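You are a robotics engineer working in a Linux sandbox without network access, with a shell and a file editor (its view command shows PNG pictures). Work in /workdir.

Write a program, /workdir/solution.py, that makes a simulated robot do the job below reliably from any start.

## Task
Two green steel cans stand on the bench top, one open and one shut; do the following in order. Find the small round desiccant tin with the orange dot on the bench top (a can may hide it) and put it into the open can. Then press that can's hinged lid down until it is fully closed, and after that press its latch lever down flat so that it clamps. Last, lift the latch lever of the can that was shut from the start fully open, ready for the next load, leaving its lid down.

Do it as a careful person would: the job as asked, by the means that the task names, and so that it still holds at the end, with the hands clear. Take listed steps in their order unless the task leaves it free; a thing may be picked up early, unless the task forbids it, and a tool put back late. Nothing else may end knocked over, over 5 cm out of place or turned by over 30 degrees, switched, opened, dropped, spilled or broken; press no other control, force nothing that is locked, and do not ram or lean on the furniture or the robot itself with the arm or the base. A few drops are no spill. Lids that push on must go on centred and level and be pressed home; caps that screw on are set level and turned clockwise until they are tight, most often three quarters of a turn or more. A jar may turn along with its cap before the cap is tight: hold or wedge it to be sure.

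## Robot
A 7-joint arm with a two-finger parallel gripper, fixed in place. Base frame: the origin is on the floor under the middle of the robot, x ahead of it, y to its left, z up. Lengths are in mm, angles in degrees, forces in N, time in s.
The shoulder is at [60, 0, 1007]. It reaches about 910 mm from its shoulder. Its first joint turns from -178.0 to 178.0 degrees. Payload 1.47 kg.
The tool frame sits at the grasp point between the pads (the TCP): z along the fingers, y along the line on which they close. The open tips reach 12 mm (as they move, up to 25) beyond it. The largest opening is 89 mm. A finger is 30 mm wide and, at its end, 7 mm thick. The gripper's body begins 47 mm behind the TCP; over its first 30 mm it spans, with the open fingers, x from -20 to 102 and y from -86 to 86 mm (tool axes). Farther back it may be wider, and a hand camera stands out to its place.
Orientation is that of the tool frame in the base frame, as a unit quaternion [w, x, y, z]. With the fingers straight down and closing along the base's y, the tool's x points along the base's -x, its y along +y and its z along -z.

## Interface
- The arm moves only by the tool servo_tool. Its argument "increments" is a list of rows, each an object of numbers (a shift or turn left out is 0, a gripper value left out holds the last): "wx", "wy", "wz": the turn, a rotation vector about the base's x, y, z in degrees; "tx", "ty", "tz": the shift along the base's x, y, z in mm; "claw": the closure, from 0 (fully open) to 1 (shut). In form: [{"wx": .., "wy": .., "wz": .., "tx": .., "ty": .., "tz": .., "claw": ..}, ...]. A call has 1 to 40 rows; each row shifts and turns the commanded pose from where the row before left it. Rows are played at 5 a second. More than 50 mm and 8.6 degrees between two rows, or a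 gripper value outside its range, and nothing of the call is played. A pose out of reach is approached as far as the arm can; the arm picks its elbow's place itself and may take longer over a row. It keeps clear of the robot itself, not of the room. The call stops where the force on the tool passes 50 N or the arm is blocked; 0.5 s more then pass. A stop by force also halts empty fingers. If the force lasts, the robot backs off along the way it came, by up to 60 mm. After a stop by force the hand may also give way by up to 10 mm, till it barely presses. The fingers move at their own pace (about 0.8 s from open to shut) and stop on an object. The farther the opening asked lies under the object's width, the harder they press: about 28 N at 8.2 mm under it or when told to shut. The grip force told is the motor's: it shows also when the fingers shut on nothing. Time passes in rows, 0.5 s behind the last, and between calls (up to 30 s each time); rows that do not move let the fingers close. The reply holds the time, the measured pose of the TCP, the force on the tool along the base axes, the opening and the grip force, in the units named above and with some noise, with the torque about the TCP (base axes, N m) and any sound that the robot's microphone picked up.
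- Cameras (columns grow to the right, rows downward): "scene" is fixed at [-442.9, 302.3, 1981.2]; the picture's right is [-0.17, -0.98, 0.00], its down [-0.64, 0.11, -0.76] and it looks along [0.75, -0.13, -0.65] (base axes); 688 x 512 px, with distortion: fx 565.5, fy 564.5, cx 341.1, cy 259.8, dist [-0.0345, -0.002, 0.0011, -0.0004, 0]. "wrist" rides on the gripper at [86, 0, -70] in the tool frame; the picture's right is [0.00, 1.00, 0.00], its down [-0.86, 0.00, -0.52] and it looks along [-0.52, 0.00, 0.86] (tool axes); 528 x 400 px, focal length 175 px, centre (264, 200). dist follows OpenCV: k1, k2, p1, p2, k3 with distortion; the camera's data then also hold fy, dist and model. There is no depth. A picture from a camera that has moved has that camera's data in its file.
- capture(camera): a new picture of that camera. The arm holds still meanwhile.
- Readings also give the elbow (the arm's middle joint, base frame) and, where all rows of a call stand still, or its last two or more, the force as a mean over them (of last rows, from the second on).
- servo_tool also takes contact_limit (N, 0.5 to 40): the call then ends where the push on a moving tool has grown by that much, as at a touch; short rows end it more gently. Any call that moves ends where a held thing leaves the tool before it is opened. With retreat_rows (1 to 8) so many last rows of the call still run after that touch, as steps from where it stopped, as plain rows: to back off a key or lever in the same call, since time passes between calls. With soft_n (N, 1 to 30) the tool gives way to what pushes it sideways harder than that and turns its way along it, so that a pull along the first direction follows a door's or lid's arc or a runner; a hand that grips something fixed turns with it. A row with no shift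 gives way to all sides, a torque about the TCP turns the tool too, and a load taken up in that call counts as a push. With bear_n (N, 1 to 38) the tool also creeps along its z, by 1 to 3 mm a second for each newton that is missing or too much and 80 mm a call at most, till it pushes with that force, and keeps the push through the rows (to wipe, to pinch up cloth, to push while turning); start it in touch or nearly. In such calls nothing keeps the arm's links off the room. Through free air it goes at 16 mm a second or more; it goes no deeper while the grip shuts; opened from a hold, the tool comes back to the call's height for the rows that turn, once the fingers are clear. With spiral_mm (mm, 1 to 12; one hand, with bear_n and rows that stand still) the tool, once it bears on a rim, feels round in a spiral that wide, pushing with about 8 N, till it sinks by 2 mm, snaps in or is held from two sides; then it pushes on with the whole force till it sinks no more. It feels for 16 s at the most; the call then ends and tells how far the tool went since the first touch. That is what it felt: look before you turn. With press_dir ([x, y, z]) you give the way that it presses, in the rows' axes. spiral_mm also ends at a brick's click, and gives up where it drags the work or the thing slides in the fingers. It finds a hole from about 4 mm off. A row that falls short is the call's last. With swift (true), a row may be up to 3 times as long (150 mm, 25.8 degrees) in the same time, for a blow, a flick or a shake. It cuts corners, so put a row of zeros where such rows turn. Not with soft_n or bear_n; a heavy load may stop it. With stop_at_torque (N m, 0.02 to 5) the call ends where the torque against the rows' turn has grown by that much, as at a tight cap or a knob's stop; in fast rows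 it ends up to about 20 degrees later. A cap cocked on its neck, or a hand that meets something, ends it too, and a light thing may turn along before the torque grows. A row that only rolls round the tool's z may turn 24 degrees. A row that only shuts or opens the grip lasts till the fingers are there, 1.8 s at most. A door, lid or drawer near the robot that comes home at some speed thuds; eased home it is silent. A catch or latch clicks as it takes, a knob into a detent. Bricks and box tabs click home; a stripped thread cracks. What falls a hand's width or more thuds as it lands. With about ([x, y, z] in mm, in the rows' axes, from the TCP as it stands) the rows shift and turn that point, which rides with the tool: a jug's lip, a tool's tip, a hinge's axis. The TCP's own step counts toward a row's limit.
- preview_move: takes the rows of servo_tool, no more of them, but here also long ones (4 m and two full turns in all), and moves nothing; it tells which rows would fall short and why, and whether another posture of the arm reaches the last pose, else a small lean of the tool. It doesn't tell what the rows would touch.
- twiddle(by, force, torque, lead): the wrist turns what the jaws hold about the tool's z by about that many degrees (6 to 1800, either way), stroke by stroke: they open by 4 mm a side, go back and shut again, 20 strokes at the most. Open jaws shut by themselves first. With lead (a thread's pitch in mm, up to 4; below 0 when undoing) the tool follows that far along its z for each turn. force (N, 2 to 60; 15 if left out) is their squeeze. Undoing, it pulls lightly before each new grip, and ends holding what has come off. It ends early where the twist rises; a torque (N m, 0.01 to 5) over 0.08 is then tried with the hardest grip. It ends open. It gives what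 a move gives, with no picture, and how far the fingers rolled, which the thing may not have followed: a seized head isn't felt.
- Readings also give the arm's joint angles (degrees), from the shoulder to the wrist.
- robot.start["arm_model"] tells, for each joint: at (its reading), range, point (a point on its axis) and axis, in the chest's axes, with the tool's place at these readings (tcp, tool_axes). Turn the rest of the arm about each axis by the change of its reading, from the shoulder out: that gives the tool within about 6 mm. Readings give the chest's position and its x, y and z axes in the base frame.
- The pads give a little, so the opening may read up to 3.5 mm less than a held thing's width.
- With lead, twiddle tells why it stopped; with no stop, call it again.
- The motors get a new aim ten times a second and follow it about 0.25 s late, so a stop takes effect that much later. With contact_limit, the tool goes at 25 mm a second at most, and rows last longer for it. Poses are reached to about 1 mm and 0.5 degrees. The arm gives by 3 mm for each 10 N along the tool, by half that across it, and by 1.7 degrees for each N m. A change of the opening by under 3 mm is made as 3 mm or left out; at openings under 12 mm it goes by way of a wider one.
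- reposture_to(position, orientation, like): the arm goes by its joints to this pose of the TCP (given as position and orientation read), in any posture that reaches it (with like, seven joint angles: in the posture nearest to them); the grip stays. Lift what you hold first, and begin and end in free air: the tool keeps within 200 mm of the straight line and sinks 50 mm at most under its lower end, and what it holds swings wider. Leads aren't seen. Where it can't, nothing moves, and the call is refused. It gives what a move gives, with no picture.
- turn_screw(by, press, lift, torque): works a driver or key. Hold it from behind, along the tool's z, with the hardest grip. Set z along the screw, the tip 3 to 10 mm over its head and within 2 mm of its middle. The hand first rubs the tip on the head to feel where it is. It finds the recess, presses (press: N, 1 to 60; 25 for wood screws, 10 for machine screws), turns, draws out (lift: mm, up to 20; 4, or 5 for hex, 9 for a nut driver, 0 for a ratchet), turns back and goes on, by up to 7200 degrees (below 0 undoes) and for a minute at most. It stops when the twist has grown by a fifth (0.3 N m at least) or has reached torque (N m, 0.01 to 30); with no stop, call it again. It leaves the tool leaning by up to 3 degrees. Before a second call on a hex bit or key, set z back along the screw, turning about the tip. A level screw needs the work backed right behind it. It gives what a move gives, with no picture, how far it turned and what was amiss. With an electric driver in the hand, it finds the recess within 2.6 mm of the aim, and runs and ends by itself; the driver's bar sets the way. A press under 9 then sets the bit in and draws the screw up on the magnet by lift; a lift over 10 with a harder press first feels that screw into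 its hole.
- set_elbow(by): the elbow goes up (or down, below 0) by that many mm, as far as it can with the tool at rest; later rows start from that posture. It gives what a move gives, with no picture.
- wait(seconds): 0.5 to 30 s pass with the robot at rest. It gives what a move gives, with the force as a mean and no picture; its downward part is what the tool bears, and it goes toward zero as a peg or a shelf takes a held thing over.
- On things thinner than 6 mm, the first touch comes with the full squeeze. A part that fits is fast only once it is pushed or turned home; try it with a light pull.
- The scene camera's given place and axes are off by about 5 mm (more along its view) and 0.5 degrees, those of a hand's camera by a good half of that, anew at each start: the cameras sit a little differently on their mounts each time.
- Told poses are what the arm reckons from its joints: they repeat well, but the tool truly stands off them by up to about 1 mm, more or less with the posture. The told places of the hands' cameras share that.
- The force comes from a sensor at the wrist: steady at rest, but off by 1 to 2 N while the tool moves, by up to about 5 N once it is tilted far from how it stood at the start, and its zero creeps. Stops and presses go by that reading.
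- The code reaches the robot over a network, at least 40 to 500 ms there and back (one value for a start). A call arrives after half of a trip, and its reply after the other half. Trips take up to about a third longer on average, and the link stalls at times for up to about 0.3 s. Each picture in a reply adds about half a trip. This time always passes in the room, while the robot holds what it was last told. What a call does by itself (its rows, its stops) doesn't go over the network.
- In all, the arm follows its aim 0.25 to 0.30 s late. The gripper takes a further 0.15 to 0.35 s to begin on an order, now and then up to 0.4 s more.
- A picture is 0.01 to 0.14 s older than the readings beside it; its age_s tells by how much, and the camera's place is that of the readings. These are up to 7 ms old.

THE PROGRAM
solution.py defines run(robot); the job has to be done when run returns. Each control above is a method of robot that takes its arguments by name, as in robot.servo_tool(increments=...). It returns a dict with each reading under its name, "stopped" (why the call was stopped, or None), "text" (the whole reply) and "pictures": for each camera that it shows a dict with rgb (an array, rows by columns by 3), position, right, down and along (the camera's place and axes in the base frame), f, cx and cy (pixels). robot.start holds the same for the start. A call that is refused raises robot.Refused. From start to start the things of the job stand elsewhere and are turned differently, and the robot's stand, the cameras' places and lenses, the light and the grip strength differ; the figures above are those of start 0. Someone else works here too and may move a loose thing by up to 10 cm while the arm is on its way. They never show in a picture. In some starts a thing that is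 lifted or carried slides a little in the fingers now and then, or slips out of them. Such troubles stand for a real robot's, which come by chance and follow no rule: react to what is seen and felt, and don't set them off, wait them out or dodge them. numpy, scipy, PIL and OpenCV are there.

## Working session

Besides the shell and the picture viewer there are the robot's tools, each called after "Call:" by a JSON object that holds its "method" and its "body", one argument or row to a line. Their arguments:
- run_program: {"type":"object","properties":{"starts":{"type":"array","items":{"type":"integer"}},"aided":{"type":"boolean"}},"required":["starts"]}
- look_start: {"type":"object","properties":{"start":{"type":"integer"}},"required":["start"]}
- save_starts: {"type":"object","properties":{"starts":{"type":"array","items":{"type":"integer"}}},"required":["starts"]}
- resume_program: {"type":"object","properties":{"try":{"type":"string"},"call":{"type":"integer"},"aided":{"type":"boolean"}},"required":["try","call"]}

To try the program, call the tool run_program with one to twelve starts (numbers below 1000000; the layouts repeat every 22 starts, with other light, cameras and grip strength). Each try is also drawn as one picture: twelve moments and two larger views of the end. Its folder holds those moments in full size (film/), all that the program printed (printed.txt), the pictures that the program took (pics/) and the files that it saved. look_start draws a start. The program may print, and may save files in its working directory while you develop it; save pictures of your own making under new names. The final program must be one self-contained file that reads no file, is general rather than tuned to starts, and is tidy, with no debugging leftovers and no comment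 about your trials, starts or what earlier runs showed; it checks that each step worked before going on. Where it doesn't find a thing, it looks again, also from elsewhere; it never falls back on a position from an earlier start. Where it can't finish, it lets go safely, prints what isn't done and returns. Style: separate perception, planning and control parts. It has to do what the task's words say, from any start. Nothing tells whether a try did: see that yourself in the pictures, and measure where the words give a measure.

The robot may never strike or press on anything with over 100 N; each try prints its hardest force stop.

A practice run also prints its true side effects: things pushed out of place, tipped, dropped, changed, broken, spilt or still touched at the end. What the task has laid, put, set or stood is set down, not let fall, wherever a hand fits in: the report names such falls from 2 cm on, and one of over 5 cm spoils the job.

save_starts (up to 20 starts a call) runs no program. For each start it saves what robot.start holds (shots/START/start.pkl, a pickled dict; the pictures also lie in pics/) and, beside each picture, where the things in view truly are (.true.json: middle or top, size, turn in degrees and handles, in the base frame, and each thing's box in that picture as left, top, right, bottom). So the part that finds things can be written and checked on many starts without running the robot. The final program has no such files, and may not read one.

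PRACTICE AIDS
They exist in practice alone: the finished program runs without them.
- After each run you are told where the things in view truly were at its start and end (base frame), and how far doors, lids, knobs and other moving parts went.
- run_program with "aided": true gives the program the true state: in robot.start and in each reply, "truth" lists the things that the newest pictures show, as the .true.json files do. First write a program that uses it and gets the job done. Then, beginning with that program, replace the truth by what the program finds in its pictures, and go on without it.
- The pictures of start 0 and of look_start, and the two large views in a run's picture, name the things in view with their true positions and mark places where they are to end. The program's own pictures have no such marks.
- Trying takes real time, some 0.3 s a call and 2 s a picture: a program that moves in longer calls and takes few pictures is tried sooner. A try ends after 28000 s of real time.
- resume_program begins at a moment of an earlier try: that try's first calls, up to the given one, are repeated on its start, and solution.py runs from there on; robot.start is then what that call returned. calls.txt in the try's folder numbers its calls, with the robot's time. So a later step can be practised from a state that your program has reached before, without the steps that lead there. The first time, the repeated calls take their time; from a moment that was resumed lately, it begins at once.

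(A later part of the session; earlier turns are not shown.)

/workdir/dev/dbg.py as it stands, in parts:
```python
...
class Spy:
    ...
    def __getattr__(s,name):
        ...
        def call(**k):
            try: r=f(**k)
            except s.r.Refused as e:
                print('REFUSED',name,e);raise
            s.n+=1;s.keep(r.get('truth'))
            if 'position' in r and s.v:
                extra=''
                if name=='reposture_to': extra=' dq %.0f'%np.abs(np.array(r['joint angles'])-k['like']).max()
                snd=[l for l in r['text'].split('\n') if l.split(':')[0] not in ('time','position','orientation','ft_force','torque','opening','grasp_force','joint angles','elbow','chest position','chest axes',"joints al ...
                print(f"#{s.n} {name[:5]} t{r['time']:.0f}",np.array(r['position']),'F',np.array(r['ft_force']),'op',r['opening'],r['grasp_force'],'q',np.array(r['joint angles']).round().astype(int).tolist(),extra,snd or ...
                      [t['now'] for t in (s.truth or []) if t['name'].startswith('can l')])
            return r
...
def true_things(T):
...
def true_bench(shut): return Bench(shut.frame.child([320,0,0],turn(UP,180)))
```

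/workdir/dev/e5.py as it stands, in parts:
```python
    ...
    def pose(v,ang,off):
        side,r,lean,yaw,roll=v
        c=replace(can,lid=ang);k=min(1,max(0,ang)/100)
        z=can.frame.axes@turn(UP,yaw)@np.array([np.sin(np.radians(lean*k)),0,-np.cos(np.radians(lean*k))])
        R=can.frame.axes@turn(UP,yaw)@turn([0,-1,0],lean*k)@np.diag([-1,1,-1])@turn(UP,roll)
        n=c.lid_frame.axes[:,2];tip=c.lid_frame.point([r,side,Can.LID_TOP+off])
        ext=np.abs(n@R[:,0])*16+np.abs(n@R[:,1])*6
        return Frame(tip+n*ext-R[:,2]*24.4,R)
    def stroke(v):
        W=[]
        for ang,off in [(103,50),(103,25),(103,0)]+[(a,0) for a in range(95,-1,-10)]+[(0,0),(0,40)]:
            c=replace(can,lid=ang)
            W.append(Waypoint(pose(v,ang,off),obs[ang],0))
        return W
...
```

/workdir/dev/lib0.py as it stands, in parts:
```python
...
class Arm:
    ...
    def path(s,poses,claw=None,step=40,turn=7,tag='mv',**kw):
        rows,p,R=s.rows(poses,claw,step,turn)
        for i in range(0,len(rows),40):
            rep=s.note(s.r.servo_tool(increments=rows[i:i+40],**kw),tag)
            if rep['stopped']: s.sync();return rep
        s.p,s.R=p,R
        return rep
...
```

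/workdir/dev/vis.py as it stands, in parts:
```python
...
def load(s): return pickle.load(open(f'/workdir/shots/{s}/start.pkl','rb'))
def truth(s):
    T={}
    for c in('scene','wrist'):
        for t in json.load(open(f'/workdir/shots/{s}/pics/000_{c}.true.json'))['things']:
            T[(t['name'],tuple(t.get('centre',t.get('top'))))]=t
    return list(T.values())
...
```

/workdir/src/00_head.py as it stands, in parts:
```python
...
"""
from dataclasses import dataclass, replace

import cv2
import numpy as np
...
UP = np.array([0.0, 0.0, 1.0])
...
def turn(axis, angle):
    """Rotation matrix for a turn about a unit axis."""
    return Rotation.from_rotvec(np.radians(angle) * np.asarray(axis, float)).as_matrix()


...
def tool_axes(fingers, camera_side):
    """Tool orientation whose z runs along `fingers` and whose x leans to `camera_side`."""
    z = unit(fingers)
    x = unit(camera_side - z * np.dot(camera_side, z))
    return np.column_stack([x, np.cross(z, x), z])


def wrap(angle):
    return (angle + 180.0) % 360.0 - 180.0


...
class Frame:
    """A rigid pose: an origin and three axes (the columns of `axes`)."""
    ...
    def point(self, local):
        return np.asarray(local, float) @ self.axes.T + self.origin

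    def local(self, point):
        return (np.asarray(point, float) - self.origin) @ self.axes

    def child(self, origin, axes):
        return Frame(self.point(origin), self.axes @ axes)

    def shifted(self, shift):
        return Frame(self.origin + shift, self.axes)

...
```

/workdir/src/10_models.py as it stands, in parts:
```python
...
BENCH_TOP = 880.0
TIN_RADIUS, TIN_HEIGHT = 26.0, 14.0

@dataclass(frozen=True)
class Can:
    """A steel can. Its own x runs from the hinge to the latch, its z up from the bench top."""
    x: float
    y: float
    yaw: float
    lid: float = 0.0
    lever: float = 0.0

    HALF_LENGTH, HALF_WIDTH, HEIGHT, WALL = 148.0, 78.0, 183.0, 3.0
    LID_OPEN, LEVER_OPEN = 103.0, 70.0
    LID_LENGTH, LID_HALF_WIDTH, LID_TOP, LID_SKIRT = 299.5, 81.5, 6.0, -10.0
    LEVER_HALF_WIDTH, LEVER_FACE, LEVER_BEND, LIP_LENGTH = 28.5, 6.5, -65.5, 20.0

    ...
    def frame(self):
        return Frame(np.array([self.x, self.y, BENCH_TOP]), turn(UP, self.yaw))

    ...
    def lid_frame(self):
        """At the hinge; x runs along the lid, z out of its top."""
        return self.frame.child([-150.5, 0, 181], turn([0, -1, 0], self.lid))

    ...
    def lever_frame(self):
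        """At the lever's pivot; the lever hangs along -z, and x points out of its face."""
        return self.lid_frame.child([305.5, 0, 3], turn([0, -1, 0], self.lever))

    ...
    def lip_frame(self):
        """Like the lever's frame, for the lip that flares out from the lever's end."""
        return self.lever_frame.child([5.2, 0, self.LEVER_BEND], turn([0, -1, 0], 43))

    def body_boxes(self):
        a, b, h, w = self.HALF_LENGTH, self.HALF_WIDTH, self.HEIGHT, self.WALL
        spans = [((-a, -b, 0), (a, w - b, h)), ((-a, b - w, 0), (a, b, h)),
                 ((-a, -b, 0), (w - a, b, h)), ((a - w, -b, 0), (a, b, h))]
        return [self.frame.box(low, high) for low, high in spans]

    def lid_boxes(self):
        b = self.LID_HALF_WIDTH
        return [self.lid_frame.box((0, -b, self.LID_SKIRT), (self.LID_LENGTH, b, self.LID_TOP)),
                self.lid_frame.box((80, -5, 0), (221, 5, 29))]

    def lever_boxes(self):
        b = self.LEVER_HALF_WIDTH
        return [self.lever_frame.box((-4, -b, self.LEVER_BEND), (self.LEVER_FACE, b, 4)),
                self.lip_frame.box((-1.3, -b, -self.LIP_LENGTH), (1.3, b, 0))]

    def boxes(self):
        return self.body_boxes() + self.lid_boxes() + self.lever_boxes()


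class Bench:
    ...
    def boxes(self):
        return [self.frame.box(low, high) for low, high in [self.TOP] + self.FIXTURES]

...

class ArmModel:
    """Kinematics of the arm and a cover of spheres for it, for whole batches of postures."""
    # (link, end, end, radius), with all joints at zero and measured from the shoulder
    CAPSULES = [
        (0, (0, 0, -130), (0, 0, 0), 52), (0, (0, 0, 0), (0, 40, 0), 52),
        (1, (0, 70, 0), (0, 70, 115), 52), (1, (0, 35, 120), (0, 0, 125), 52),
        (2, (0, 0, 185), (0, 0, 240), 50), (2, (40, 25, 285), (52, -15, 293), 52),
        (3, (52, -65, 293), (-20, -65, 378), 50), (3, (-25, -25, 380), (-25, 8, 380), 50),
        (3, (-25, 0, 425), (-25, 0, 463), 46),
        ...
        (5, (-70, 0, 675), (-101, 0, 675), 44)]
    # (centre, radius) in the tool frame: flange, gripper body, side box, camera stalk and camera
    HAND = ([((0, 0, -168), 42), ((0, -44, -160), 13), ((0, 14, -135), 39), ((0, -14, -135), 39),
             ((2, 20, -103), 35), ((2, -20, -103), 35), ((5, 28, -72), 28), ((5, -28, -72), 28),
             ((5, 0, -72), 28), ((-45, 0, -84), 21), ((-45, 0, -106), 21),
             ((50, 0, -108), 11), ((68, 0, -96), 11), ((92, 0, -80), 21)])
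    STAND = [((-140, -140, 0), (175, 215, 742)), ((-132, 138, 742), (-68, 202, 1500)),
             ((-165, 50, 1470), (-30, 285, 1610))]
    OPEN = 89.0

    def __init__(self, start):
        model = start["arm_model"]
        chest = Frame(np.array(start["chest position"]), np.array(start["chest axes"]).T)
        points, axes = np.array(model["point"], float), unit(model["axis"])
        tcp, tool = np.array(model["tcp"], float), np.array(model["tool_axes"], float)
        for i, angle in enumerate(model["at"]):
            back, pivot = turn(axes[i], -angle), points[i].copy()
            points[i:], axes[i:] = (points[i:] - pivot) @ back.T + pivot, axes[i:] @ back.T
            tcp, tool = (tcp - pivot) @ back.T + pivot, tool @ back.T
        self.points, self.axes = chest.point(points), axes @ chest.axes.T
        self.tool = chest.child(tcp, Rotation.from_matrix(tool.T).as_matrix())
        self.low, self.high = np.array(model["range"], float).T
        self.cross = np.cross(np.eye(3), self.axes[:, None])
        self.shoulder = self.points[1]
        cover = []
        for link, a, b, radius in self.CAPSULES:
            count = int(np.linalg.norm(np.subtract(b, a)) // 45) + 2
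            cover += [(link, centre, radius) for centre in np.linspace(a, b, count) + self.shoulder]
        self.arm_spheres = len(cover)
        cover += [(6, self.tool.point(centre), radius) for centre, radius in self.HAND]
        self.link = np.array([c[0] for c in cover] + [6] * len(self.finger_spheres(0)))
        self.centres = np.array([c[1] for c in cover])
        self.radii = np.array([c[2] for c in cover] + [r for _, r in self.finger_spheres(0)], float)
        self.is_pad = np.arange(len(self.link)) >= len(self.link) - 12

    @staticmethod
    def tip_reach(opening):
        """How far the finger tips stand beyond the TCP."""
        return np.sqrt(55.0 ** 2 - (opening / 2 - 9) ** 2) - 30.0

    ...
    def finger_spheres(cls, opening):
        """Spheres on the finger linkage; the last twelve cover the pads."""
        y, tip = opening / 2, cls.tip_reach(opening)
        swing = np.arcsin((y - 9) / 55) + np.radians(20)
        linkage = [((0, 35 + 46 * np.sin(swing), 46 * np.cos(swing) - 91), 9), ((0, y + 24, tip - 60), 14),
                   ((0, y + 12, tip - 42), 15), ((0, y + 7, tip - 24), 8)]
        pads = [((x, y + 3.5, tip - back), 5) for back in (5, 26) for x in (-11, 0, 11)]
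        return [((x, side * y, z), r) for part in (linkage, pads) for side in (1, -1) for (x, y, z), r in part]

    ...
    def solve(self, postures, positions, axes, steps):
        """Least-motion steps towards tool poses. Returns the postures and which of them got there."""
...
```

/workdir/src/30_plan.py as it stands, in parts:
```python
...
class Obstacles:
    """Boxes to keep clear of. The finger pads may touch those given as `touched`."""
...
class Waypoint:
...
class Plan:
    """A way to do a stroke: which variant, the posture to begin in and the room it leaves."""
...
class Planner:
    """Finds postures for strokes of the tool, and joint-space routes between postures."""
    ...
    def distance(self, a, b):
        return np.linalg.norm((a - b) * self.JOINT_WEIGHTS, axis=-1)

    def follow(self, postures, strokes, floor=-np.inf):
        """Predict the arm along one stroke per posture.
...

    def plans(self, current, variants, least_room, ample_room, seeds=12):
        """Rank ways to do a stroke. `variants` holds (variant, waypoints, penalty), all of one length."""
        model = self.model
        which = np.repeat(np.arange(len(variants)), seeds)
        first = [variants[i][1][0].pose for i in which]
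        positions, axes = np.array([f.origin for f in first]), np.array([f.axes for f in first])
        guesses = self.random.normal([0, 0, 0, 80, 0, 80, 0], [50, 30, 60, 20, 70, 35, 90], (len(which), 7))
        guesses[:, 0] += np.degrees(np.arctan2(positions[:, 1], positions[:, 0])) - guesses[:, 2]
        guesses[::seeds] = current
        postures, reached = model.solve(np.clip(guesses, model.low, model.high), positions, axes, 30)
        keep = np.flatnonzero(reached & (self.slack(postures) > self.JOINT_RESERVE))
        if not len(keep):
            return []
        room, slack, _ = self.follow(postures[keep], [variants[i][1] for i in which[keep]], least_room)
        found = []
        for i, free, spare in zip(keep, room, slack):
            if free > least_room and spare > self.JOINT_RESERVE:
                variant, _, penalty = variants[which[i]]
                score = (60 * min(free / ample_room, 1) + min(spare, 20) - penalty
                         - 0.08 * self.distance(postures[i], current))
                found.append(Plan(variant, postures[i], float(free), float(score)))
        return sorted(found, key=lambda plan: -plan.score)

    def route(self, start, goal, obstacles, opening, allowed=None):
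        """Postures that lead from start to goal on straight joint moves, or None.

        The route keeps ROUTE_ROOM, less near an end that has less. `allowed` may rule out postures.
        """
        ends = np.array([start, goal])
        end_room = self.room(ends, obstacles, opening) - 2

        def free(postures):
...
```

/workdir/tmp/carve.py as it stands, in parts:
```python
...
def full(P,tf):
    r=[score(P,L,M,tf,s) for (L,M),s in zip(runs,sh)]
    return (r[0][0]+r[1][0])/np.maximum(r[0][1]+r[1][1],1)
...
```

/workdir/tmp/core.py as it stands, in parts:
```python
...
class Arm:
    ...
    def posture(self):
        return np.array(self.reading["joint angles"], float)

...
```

View /workdir/tmp/a.png

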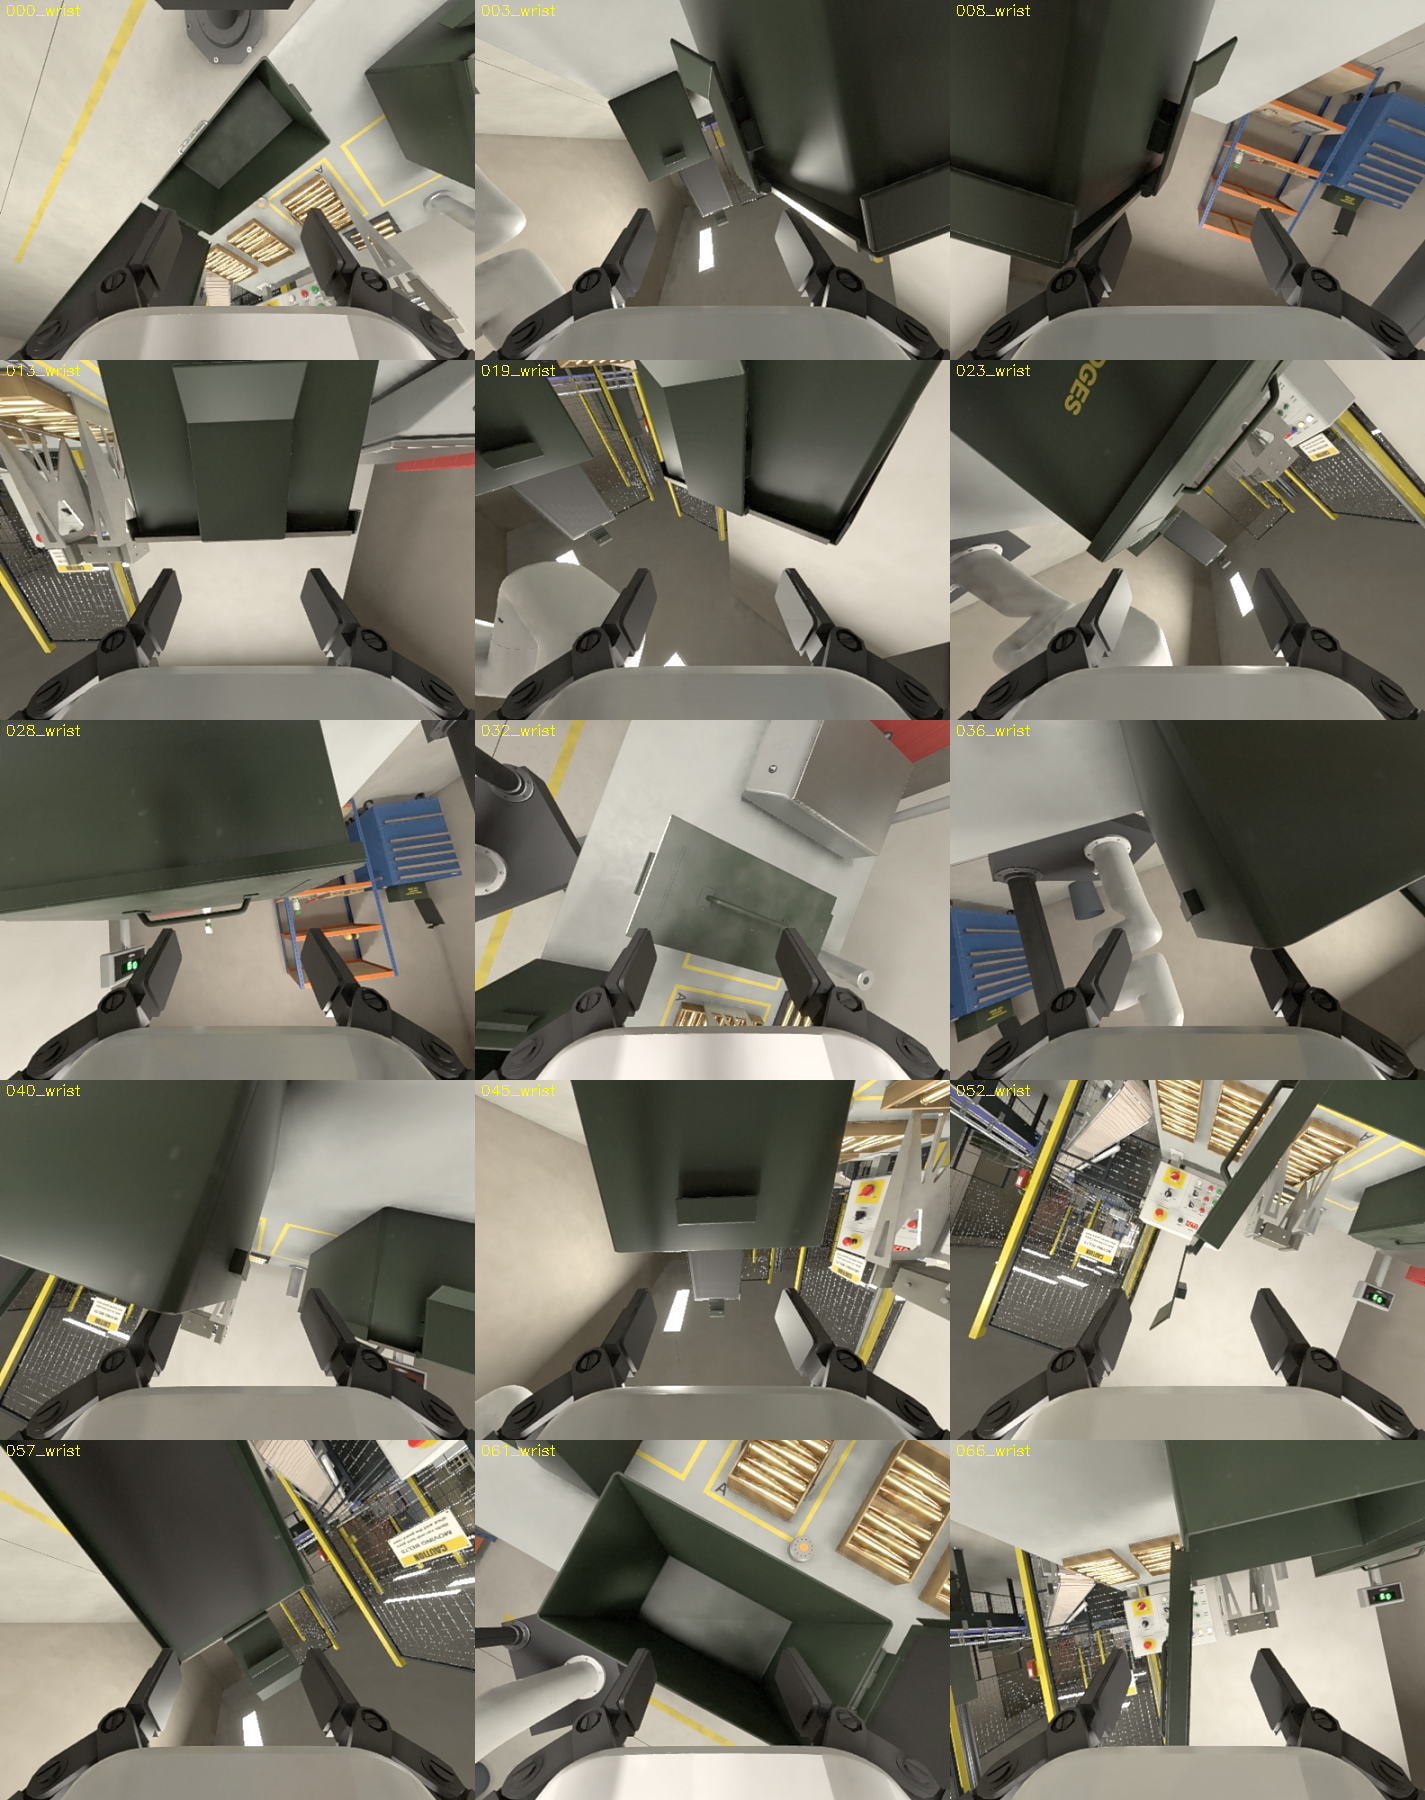

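View /workdir/start0/pics/000_scene.png

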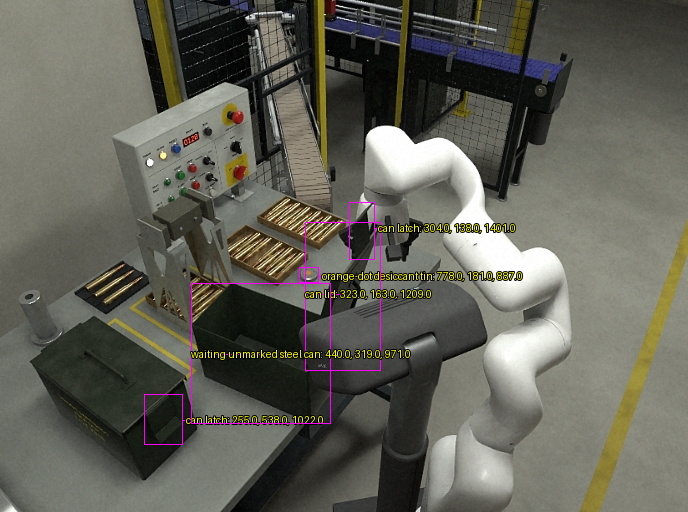

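```bash
cd /workdir && cat > tmp/lay.py <<'E'
import sys;sys.path.insert(0,'dev')
import vis
exec(open('src/00_head.py').read()+open('src/10_models.py').read()+open('dev/dbg.py').read())
import cv2
tiles=[]
for s in range(22):
    T=true_things(vis.truth(s));c=T.get('open');sh=T.get('shut')
    im=np.full((360,280,3),255,np.uint8)
    P=lambda p:(int(60+p[0]*.22),int(180-p[1]*.22))
    def poly(b,col):
        pts=np.array([P(b.centre+b.axes@(b.half*[i,j,k])) for i in(-1,1) for j in(-1,1) for k in(-1,1)])
        cv2.polylines(im,[cv2.convexHull(pts)],True,col)
    if sh:
        for b in true_bench(sh).boxes(): poly(b,(180,180,180))
        for b in sh.boxes(): poly(b,(0,120,0))
    if c:
        for b in c.boxes(): poly(b,(200,0,0))
        h=c.lid_frame.origin-[60,0,1007];rad=np.degrees(np.arctan2(c.y,c.x-60))
        print(s,'can %.0f %.0f yaw %.0f rel %.0f'%(c.x,c.y,wrap(c.yaw),wrap(c.yaw-rad)),'hinge d %.0f'%np.hypot(*h[:2]),'latch d %.0f'%np.hypot(*(c.frame.point([155,0,0])[:2]-[60,0])),'tin',T.get('tin'),'d %.0f'%(np.hypot(*(T['tin'][:2]-[60,0])) if 'tin' in T else 0))
    if 'tin' in T: cv2.circle(im,P(T['tin']),6,(0,120,255),-1)
    cv2.circle(im,P([60,0]),12,(0,0,0),1);cv2.circle(im,P([-100,170]),7,(0,0,0),-1);cv2.putText(im,str(s),(5,20),0,.7,(0,0,255),2)
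    tiles.append(np.pad(im,((1,1),(1,1),(0,0))))
while len(tiles)%6: tiles.append(tiles[0]*0)
cv2.imwrite('tmp/lay.png',np.vstack([np.hstack(tiles[i:i+6]) for i in range(0,24,6)]))
E
python3 tmp/lay.py
```

```text
0 can 437 315 yaw 53 rel 13 hinge d 347 latch d 644 tin [778. 181. 887.] d 740
1 can 432 203 yaw -85 rel -114 hinge d 503 latch d 388 tin [793. -10. 887.] d 733
2 can 434 115 yaw 132 rel 115 hinge d 475 latch d 355 tin [668. -12. 887.] d 608
3 can 474 -285 yaw -60 rel -25 hinge d 372 latch d 646 tin [ 551. -624.  887.] d 794
4 can 418 132 yaw -47 rel -67 hinge d 352 latch d 464 tin [ 741. -222.  887.] d 716
5 can 430 193 yaw 4 rel -24 hinge d 285 latch d 562 tin [594. -59. 887.] d 537
6 can 470 60 yaw 136 rel 128 hinge d 520 latch d 343 tin [682. 153. 887.] d 641
7 can 501 131 yaw -43 rel -60 hinge d 405 latch d 555 tin [786. 180. 887.] d 748
8 can 575 -19 yaw -52 rel -50 hinge d 434 latch d 627 tin [ 598. -278.  887.] d 606
9 can 444 168 yaw -68 rel -92 hinge d 450 latch d 443 tin [850. -98. 887.] d 796
10 can 465 -58 yaw -109 rel -101 hinge d 462 latch d 410 tin [ 526. -494.  887.] d 679
11 can 410 279 yaw 103 rel 64 hinge d 406 latch d 533 tin [ 667. -129.  887.] d 621
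12 can 446 189 yaw 148 rel 122 hinge d 525 latch d 371 tin [842.  32. 887.] d 783
13 can 522 209 yaw -63 rel -87 hinge d 522 latch d 537 tin [727. -16. 887.] d 667
14 can 370 232 yaw -110 rel -147 hinge d 520 latch d 271 tin [629. -66. 887.] d 573
15 can 380 238 yaw 153 rel 116 hinge d 485 latch d 358 tin [808. -44. 887.] d 749
16 can 579 115 yaw 96 rel 84 hinge d 536 latch d 570 tin [704. -74. 887.] d 648
17 can 464 206 yaw -86 rel -113 hinge d 531 latch d 418 tin [687. 117. 887.] d 638
18 can 440 317 yaw 42 rel 2 hinge d 344 latch d 650 tin [773. -21. 887.] d 713
19 can 534 227 yaw 101 rel 75 hinge d 509 latch d 584 tin [ 832. -124.  887.] d 782
20 can 501 174 yaw -33 rel -55 hinge d 406 latch d 578 tin [ 699. -141.  887.] d 654
21 can 439 213 yaw 145 rel 116 hinge d 518 latch d 393 tin [587. -18. 887.] d 527
```

View /workdir/tmp/lay.png

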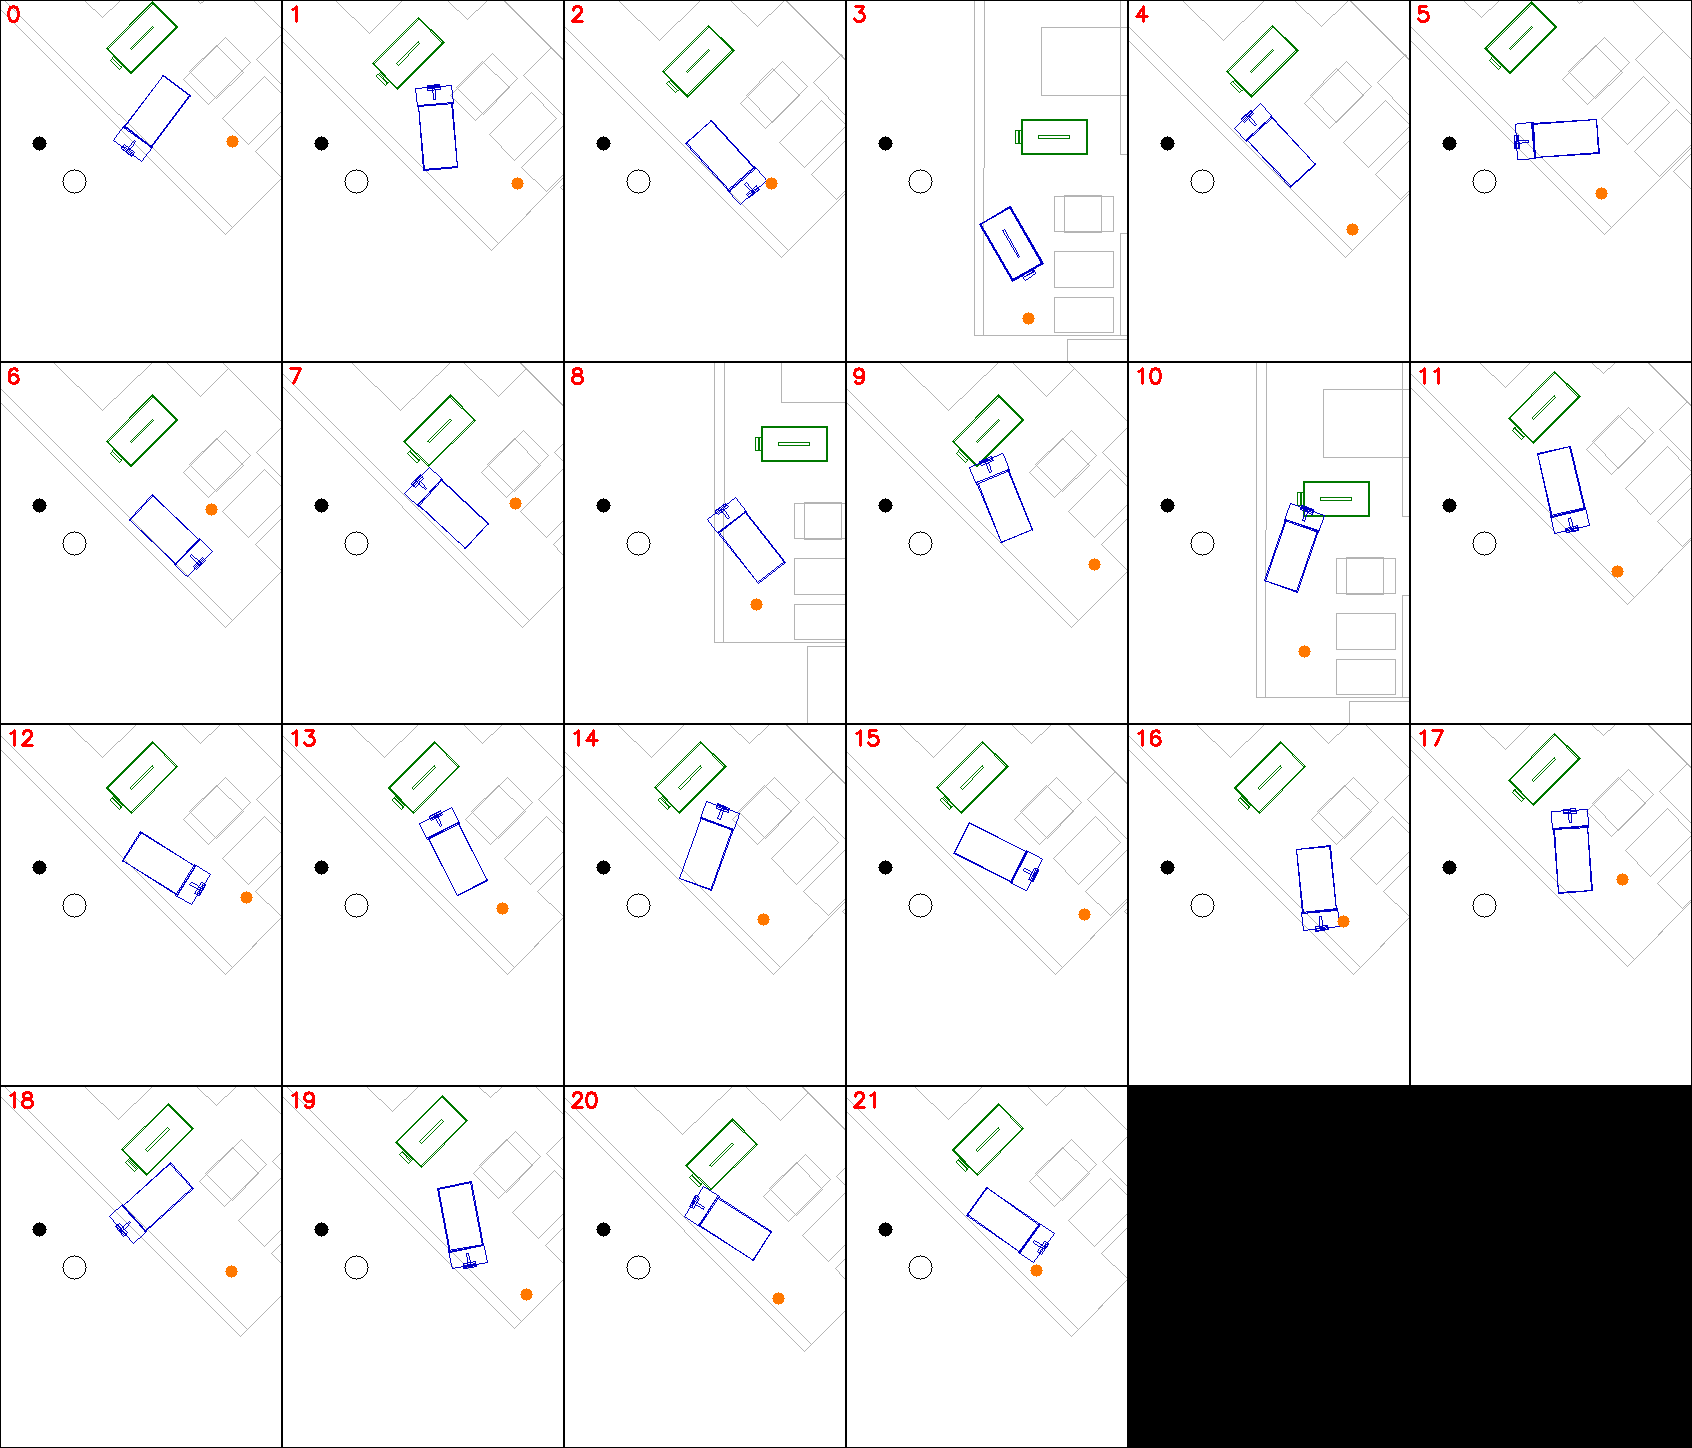

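```bash
cd /workdir && python3 - <<'E'
import re
p='src/10_models.py';s=open(p).read()
s=s.replace('''        self.is_pad = np.arange(len(self.link)) >= len(self.link) - 12
''','''        self.is_pad = np.arange(len(self.link)) >= len(self.link) - 14
''')
s=s.replace('''"""Spheres on the finger linkage; the last twelve cover the pads."""''','''"""Spheres on the finger linkage; the last fourteen cover the pads."""''')
s=s.replace('''                   ((0, y + 12, tip - 42), 15), ((0, y + 7, tip - 24), 8)]
        pads = [((x, y + 3.5, tip - back), 5) for back in (5, 26) for x in (-11, 0, 11)]
''','''                   ((0, y + 12, tip - 42), 15)]
        pads = [((x, y + 3.5, tip - back), 5) for back in (5, 26) for x in (-11, 0, 11)]
        pads.append(((0, y + 7, tip - 24), 8))
''')
s=s.replace('''    OPEN = 89.0
''','''    OPEN, PAD_HALF_WIDTH, PAD_THICKNESS = 89.0, 16.0, 7.0
''')
s=s.replace('''class ArmModel:''','''@dataclass
class Scene:
    """What is known of the workplace: the can to load, the can that stood shut, and the tin."""
    bench: Bench
    load_can: Can
    spare_can: Can
    tin: np.ndarray = None

    def boxes(self):
        return self.bench.boxes() + self.load_can.boxes() + self.spare_can.boxes()


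class ArmModel:''')
open(p,'w').write(s)
p='src/00_head.py';s=open(p).read()
s=s.replace("from dataclasses import dataclass, replace\n","from dataclasses import dataclass, replace\nfrom itertools import product\n")
open(p,'w').write(s)
p='src/30_plan.py';s=open(p).read()
a=s.index("    def plans(self");b=s.index("    def route(self")
s=s[:a]+'''    def plans(self, current, stroke):
        """Rank the ways to do a stroke, for an arm that is now in the posture `current`."""
        model, seeds = self.model, stroke.SEEDS
        variants, penalties = zip(*stroke.variants())
        ways = [stroke.waypoints(variant) for variant in variants]
        which = np.repeat(np.arange(len(variants)), seeds)
        positions = np.array([way[0].pose.origin for way in ways])[which]
        axes = np.array([way[0].pose.axes for way in ways])[which]
        guesses = self.random.normal([0, 0, 0, 80, 0, 80, 0], [50, 30, 60, 20, 70, 35, 90], (len(which), 7))
        guesses[:, 0] += np.degrees(np.arctan2(positions[:, 1], positions[:, 0])) - guesses[:, 2]
        guesses[::seeds] = current
        postures, reached = model.solve(np.clip(guesses, model.low, model.high), positions, axes, 30)
        keep = np.flatnonzero(reached & (self.slack(postures) > self.JOINT_RESERVE))
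        if not len(keep):
            return []
        room, slack, _ = self.follow(postures[keep], [ways[i] for i in which[keep]], stroke.LEAST_ROOM)
        found = []
        for i, free, spare in zip(keep, room, slack):
            if free > stroke.LEAST_ROOM and spare > self.JOINT_RESERVE:
                score = (60 * min(free / stroke.AMPLE_ROOM, 1) + min(spare, 20) - penalties[which[i]]
                         - 0.08 * self.distance(postures[i], current))
                found.append(Plan(variants[which[i]], postures[i], float(free), float(score)))
        return sorted(found, key=lambda plan: -plan.score)

'''+s[b:]
open(p,'w').write(s)
E
cat > src/35_strokes.py <<'E'
def tips_at(point, axes, opening):
    """Tool pose that brings the middle of the finger tips to a point."""
    return Frame(point - axes[:, 2] * ArmModel.tip_reach(opening), axes)


def leaning(heading, lean, roll):
    """Fingers down and leaned, so that the hand stands off towards `heading`; then rolled."""
    return turn(UP, heading) @ turn([0, 1, 0], lean) @ np.diag([-1.0, 1.0, -1.0]) @ turn(UP, roll)


def tip_extent(axes, direction, opening):
    """How far the corners of the finger tips stand out from their middle in a direction."""
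    x, y, _ = np.abs(direction @ axes)
    return x * ArmModel.PAD_HALF_WIDTH + y * (opening / 2 + ArmModel.PAD_THICKNESS)


class Stroke:
    """A move of the tool that can be made in several variants. Its poses come in named phases."""
    SEEDS, LEAST_ROOM, AMPLE_ROOM = 8, 3.0, 15.0

    def variants(self):
        """Pairs of a variant and its penalty."""
        raise NotImplementedError

    def phases(self, variant):
        """The waypoints of each phase, in order."""
        raise NotImplementedError

    def waypoints(self, variant):
        return [waypoint for phase in self.phases(variant).values() for waypoint in phase]

    def poses(self, variant, phase):
        return [waypoint.pose for waypoint in self.phases(variant)[phase]]


class PickTin(Stroke):
    """Come down on the tin and take it by its sides."""
    OPENING, HOVER, TIP_HEIGHT = 74.0, 80.0, 2.0

    def __init__(self, scene):
        self.tin = scene.tin
        top, *fixtures = scene.bench.boxes()
        self.obstacles = Obstacles(fixtures + scene.load_can.boxes() + scene.spare_can.boxes(), [top])

    def variants(self):
        return [((heading, lean), 0.9 * abs(lean))
                for heading, lean in product(range(0, 360, 15), (0, 12, -12, 22, -22, 32, -32))]

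    def phases(self, variant):
        axes = leaning(variant[0], variant[1], 0)
        downhill = -axes[:, 0] * np.sign(axes[2, 0]) * min(abs(variant[1]) / 3, 8)
        tips = np.r_[self.tin[:2] - downhill[:2], BENCH_TOP + self.TIP_HEIGHT + tip_extent(axes, UP, 0)]
        grasp = tips_at(tips, axes, 2 * TIN_RADIUS)

        def above(height, opening):
            return Waypoint(grasp.shifted(-axes[:, 2] * height), self.obstacles, opening)

        return {"hover": [above(self.HOVER, self.OPENING)],
                "descend": [above(height, self.OPENING) for height in (50, 25, 0)],
                "lift": [above(height, 2 * TIN_RADIUS) for height in (25, 50)]}


class PlaceTin(Stroke):
    """Lower the tin to the can's floor. The hand only fits in when it is turned aslant."""
    SEEDS, LEAST_ROOM, AMPLE_ROOM = 6, 2.0, 9.0
    HOVER, RELEASE = 250.0, 58.0

    def __init__(self, scene):
        self.can = scene.load_can
        self.obstacles = Obstacles(scene.boxes())

    def variants(self):
        headings = [end + side * slant for end in (0, 180) for side in (1, -1) for slant in (30, 33)]
        return [((along, heading), 0.0) for along, heading in product(range(-60, 91, 15), headings)]

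    def phases(self, variant):
        along, heading = variant
        axes = leaning(self.can.yaw + heading, 0, 0)
        cover = ArmModel.HAND + ArmModel.finger_spheres(self.RELEASE)
        across = np.array([centre for centre, _ in cover]) @ (self.can.frame.axes[:, 1] @ axes)
        radii = np.array([radius for _, radius in cover])
        middle = ((across + radii).max() + (across - radii).min()) / 2

        def at(height):
            tips = self.can.frame.point([along, -middle, height])
            return Waypoint(tips_at(tips, axes, 2 * TIN_RADIUS), self.obstacles, self.RELEASE)

        return {"hover": [at(self.HOVER)], "descend": [at(height) for height in (200, 150, 110, 70, 22)]}


class LowerLid(Stroke):
    """Take the lid's side edge loosely between the fingers, and ease it down to just over the rim."""
    SEEDS = 6
    WIDE, NARROW, DEPTH = 62.0, 36.0, 15.0

    def __init__(self, scene):
        self.can = can = scene.load_can
        self.angles = np.linspace(can.lid, 12.0, 10)
        fixed = scene.bench.boxes() + scene.spare_can.boxes()
        self.obstacles = {}
        for angle in list(self.angles) + [5.0]:
            moved = replace(can, lid=angle)
            self.obstacles[angle] = Obstacles(fixed + moved.lever_boxes(), moved.lid_boxes() + can.body_boxes())

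    def variants(self):
        slants = [(first, last) for first, last in product((-30, 0, 30, 55), repeat=2)]
        return [((side, radius, first, last, tilt, camera), (275 - radius) / 6 + (abs(first) + abs(last)) / 20)
                for side, radius, (first, last), tilt, camera
                in product((1, -1), (275, 210), slants, (5, 28), (1, -1))]

    def cradle(self, variant, angle, opening, back=0.0):
        """Tool pose with the lid's skirt lying on the lower pad, or `back` mm short of that."""
        side, radius, first, last, tilt, camera = variant
        slant = np.radians(np.interp(angle, self.angles[[-1, 0]], [last, first]))
        inward = np.array([-np.sin(slant), -side * np.cos(slant), 0])
        fingers = inward * np.cos(np.radians(tilt)) - UP * np.sin(np.radians(tilt))
        axes = tool_axes(fingers, camera * np.cross(UP, inward))
        closing = axes[:, 1] * np.sign(axes[2, 1])
        skirt = np.array([radius, side * Can.LID_HALF_WIDTH, Can.LID_SKIRT])
        tips = skirt + fingers * self.DEPTH / np.cos(slant / 2) + closing * (self.NARROW / 2 - 0 * opening)
        tips -= inward * back
        lid = replace(self.can, lid=angle).lid_frame
        return tips_at(lid.point(tips), lid.axes @ axes, opening)

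    def phases(self, variant):
        start, last = self.angles[0], self.angles[-1]
        lead = np.degrees(6.0 / variant[1])
        low = self.cradle(variant, last, self.NARROW)
        under = low.origin + low.axes[:, 2] * ArmModel.tip_reach(self.NARROW)
        gap = under[2] - tip_extent(low.axes, UP, self.NARROW) - (BENCH_TOP + Can.HEIGHT)
        end = last - np.degrees((gap - 2.5) / variant[1])
        rest = self.cradle(variant, end, self.NARROW)
        outward = self.can.frame.axes[:, 1] * variant[0]
        return {
            "hover": [Waypoint(self.cradle(variant, start - lead, self.WIDE, 60), self.obstacles[start], self.WIDE)],
            "insert": [Waypoint(self.cradle(variant, start - lead, self.WIDE, back), self.obstacles[start], self.WIDE)
                       for back in (30, 0)],
            "lower": [Waypoint(self.cradle(variant, angle, self.NARROW), self.obstacles[angle], self.NARROW)
                      for angle in self.angles[1:]] + [Waypoint(rest, self.obstacles[5.0], self.NARROW)],
            "withdraw": [Waypoint(rest.shifted(outward * out), self.obstacles[5.0], self.NARROW) for out in (34,)],
            "leave": [Waypoint(rest.shifted(outward * 60 + UP * 20), self.obstacles[5.0], self.NARROW)]}


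class PressLid(Stroke):
    """Press on the lid near its free end with the shut fingers."""
    SEEDS, AMPLE_ROOM = 6, 20.0

    def __init__(self, scene):
        self.can = can = replace(scene.load_can, lid=0.0)
        top, handle = can.lid_boxes()
        others = scene.bench.boxes() + scene.spare_can.boxes() + can.lever_boxes() + [handle]
        self.obstacles = Obstacles(others, can.body_boxes() + [top])

    def variants(self):
        return [((heading, lean), lean) for heading, lean in product(range(0, 360, 30), (0, 15, -15))]

    def phases(self, variant):
        axes = leaning(self.can.yaw + variant[0], variant[1], 0)
        spot = self.can.lid_frame.point([260, 0, Can.LID_TOP + tip_extent(axes, UP, 0)])

        def above(height):
            return Waypoint(tips_at(spot + UP * height, axes, 0), self.obstacles, 0)

        return {"hover": [above(55)], "near": [above(25)], "touch": [above(0)], "leave": [above(55)]}


class PressLever(Stroke):
    """Push the lever round with the shut finger tips until it lies flat."""
    LEAST_ROOM, AMPLE_ROOM, RADIUS = 2.0, 12.0, 56.0

    def __init__(self, scene):
        self.can = can = scene.load_can
        self.angles = np.linspace(Can.LEVER_OPEN, 0, 8)
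        fixed = scene.bench.boxes() + scene.spare_can.boxes() + can.body_boxes() + can.lid_boxes()
        self.obstacles = {angle: Obstacles(fixed, replace(can, lever=angle).lever_boxes()) for angle in self.angles}

    def variants(self):
        return [((swing, lean, roll), abs(swing) / 6 + abs(lean - 35) / 4)
                for swing, lean, roll in product((0, 30, -30, 55, -55), (10, 18, 30, 45), range(0, 360, 45))]

    def pushing(self, variant, angle, clear=0.0):
        swing, lean, roll = variant
        axes = leaning(self.can.yaw + swing, lean, roll - swing)
        lever = replace(self.can, lever=angle).lever_frame
        stand_off = Can.LEVER_FACE + tip_extent(axes, lever.axes[:, 0], 0) + clear
        return tips_at(lever.point([stand_off, 0, -self.RADIUS]), axes, 0)

    def phases(self, variant):
        def at(angle, clear=0.0):
            return Waypoint(self.pushing(variant, angle, clear), self.obstacles[angle], 0)

        return {"hover": [at(self.angles[0], 50)], "push": [at(angle) for angle in self.angles[:-1]],
                "home": [at(0.0)], "leave": [at(0.0, 35)]}


class LiftLever(Stroke):
    """Take a lever's lip by its two edges and swing it about its pivot, from `can.lever` to `end`."""
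    SEEDS, LEAST_ROOM, AMPLE_ROOM = 24, 2.0, 10.0
    OPENING, WALL_GAP = 80.0, 5.0

    def __init__(self, scene, can, end):
        self.can, self.angles = can, np.linspace(can.lever, end, 9)
        other = scene.spare_can if can is scene.load_can else scene.load_can
        fixed = scene.bench.boxes() + other.boxes() + can.lid_boxes()
        self.obstacles = [Obstacles(fixed, can.body_boxes() + replace(can, lever=angle).lever_boxes())
                          for angle in self.angles]

    def variants(self):
        return [((lean, roll), abs(lean - 40) / 3) for lean, roll in product(range(10, 71, 6), (0, 180))]

    def phases(self, variant):
        can, width = self.can, 2 * Can.LEVER_HALF_WIDTH
        axes = leaning(can.yaw, *variant)
        outward = can.frame.axes[:, 0]
        tips = can.lip_frame.point([0, 0, -Can.LIP_LENGTH / 2]) + axes[:, 2] * 12
        room = can.frame.local(tips)[0] - tip_extent(axes, outward, 0) - Can.HALF_LENGTH
        grasp = tips_at(tips + outward * max(self.WALL_GAP - room, 0), axes, width)
        held = Frame(can.lever_frame.local(grasp.origin), can.lever_frame.axes.T @ axes)
        swung = [replace(can, lever=angle).lever_frame.child(held.origin, held.axes) for angle in self.angles]

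        def back(pose, distance, obstacles):
            return Waypoint(pose.shifted(-pose.axes[:, 2] * distance), obstacles, self.OPENING)

        return {"hover": [back(grasp, 50, self.obstacles[0])],
                "approach": [back(grasp, distance, self.obstacles[0]) for distance in (25, 0)],
                "swing": [Waypoint(pose, obstacles, width) for pose, obstacles in zip(swung, self.obstacles)][1:],
                "leave": [back(swung[-1], distance, self.obstacles[-1]) for distance in (0, 35)]}


E
cat > tmp/feas.py <<'E'
import sys,time;sys.path.insert(0,'dev')
import vis
exec(''.join(open(f).read() for f in ['src/00_head.py','src/10_models.py','src/30_plan.py','src/35_strokes.py','dev/dbg.py']))
which=sys.argv[1].split(',')
for s in (map(int,sys.argv[2:]) if sys.argv[2:] else range(22)):
    st=vis.load(s);T=true_things(vis.truth(s))
    if 'shut' not in T or 'tin' not in T: print(s,'missing',T.keys());continue
    sc=Scene(true_bench(T['shut']),T['open'],T['shut'],T['tin']);pl=Planner(ArmModel(st));q=np.array(st['joint angles'])
    c1=replace(sc,load_can=replace(sc.load_can,lid=0.));c2=replace(sc,load_can=replace(sc.load_can,lid=0.,lever=0.))
    S=dict(pick=lambda:PickTin(sc),place=lambda:PlaceTin(sc),lower=lambda:LowerLid(sc),press=lambda:PressLid(c1),lever=lambda:PressLever(c1),lift=lambda:LiftLever(c2,c2.spare_can,72))
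    for k in which:
        t=time.time();P=pl.plans(q,S[k]());print(s,k,len(P),'%.1fs'%(time.time()-t),*[(p.variant,round(p.room,1),round(p.score)) for p in P[:2]],P[0].posture.round() if P else '')
E
python3 tmp/feas.py lower
```

```text
0 lower 63 0.8s ((-1, 275, 0, -30, 28, -1), 10.1, 52) ((-1, 275, 30, -30, 28, -1), 10.1, 52) [  17.   11.  -50.   92.   95.  149. -107.]
1 lower 33 0.7s ((-1, 275, 0, 0, 28, 1), 14.5, 62) ((-1, 210, 0, 0, 28, 1), 14.5, 57) [ 80.   6.  17.  93. -93. 120. -93.]
2 lower 39 0.7s ((1, 275, 0, 0, 28, -1), 14.5, 55) ((1, 210, 0, 0, 28, -1), 14.5, 49) [  2.   9. -62.  95.  98. 130.  93.]
3 lower 81 0.6s ((-1, 275, 0, 0, 28, -1), 14.5, 72) ((-1, 275, 0, 0, 28, 1), 14.5, 70) [ 57. -75. -83.  86. -18.  73.  21.]
4 lower 8 0.6s ((-1, 275, 0, 0, 5, -1), 13.9, 64) ((-1, 275, 0, 0, 5, -1), 13.9, 63) [ 39. -99.  16. 157.   3.  30.   1.]
5 lower 181 0.8s ((-1, 275, 0, 0, 28, -1), 14.5, 69) ((-1, 275, 0, 0, 28, -1), 14.5, 69) [ 11. -85. -30. 147.  56.  72. -78.]
6 lower 45 0.7s ((1, 210, 0, 0, 28, 1), 14.5, 62) ((1, 210, 0, 0, 28, -1), 14.5, 60) [ 79. -51. -93.  85.  44.  90. -79.]
7 lower 101 0.7s ((-1, 275, 0, 0, 28, 1), 14.5, 71) ((-1, 275, 0, 0, 28, 1), 14.5, 71) [  72.  -81.    5.  153.  -79.   54. -118.]
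8 lower 153 0.7s ((-1, 275, 0, 0, 28, 1), 14.5, 71) ((-1, 275, 0, 0, 28, 1), 14.5, 71) [  52.  -88.  -14.  155.  -85.   38. -130.]
9 lower 16 0.6s ((-1, 210, -30, -30, 28, 1), 10.1, 33) ((-1, 275, -30, -30, 28, -1), 9.2, 32) [ 111.  -22.  -10.  151. -111.  123.  -57.]
10 lower 31 0.7s ((-1, 210, 0, 0, 28, 1), 14.5, 52) ((-1, 210, 0, 0, 28, 1), 14.5, 51) [ 61. -14.   7. 123. -86. 114. -82.]
11 lower 81 0.7s ((1, 275, 0, 0, 28, 1), 14.5, 67) ((1, 275, 0, 0, 5, 1), 13.9, 65) [  56. -100.  -31.  155.  -39.   25.   13.]
12 lower 51 0.7s ((1, 275, 0, 0, 28, 1), 14.5, 61) ((1, 210, 0, 0, 28, 1), 14.5, 58) [ 95. -43. -94.  80.  53.  90. -75.]
13 lower 82 0.7s ((-1, 275, 0, 0, 5, 1), 13.9, 69) ((-1, 275, 0, 0, 5, -1), 13.9, 65) [  82.  -45.   -2.  135.  -93.   59. -100.]
14 lower 8 0.6s ((-1, 275, -30, -30, 28, 1), 10.1, 49) ((-1, 275, -30, -30, 28, 1), 10.1, 49) [  99.   41.  -25.   70. -101.  124.  -87.]
15 lower 50 0.7s ((1, 275, 0, 0, 28, 1), 14.5, 58) ((1, 275, 0, 0, 28, -1), 14.5, 55) [ 85. -24. -98.  92.  71. 103. -84.]
16 lower 94 0.8s ((1, 275, 0, 0, 28, 1), 14.5, 70) ((1, 275, 0, 0, 5, 1), 13.9, 67) [ 65. -92. -50. 133. -41.  25.  -7.]
17 lower 48 0.7s ((-1, 275, 0, 0, 28, 1), 14.5, 64) ((-1, 210, 0, 0, 28, 1), 14.5, 59) [ 81.   8.  11.  91. -93. 116. -93.]
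18 lower 117 0.8s ((-1, 210, 0, 0, 28, -1), 14.5, 58) ((-1, 210, 0, 0, 28, -1), 14.5, 57) [  51.  -26.  -65.  118.   66.  111. -114.]
19 lower 109 0.7s ((1, 275, 0, 0, 28, 1), 14.5, 70) ((1, 275, 0, 0, 5, -1), 13.9, 68) [ 64. -87. -47. 143. -43.  17.   3.]
20 lower 131 0.7s ((-1, 275, 0, 0, 28, 1), 14.5, 72) ((-1, 275, 0, 0, 28, 1), 14.5, 71) [  80.  -87.   -2.  155.  -81.   51. -125.]
21 lower 62 0.8s ((1, 275, 0, 0, 28, 1), 14.5, 59) ((1, 275, 0, 0, 28, -1), 14.5, 55) [ 84. -43. -83.  92.  52.  83. -77.]
```

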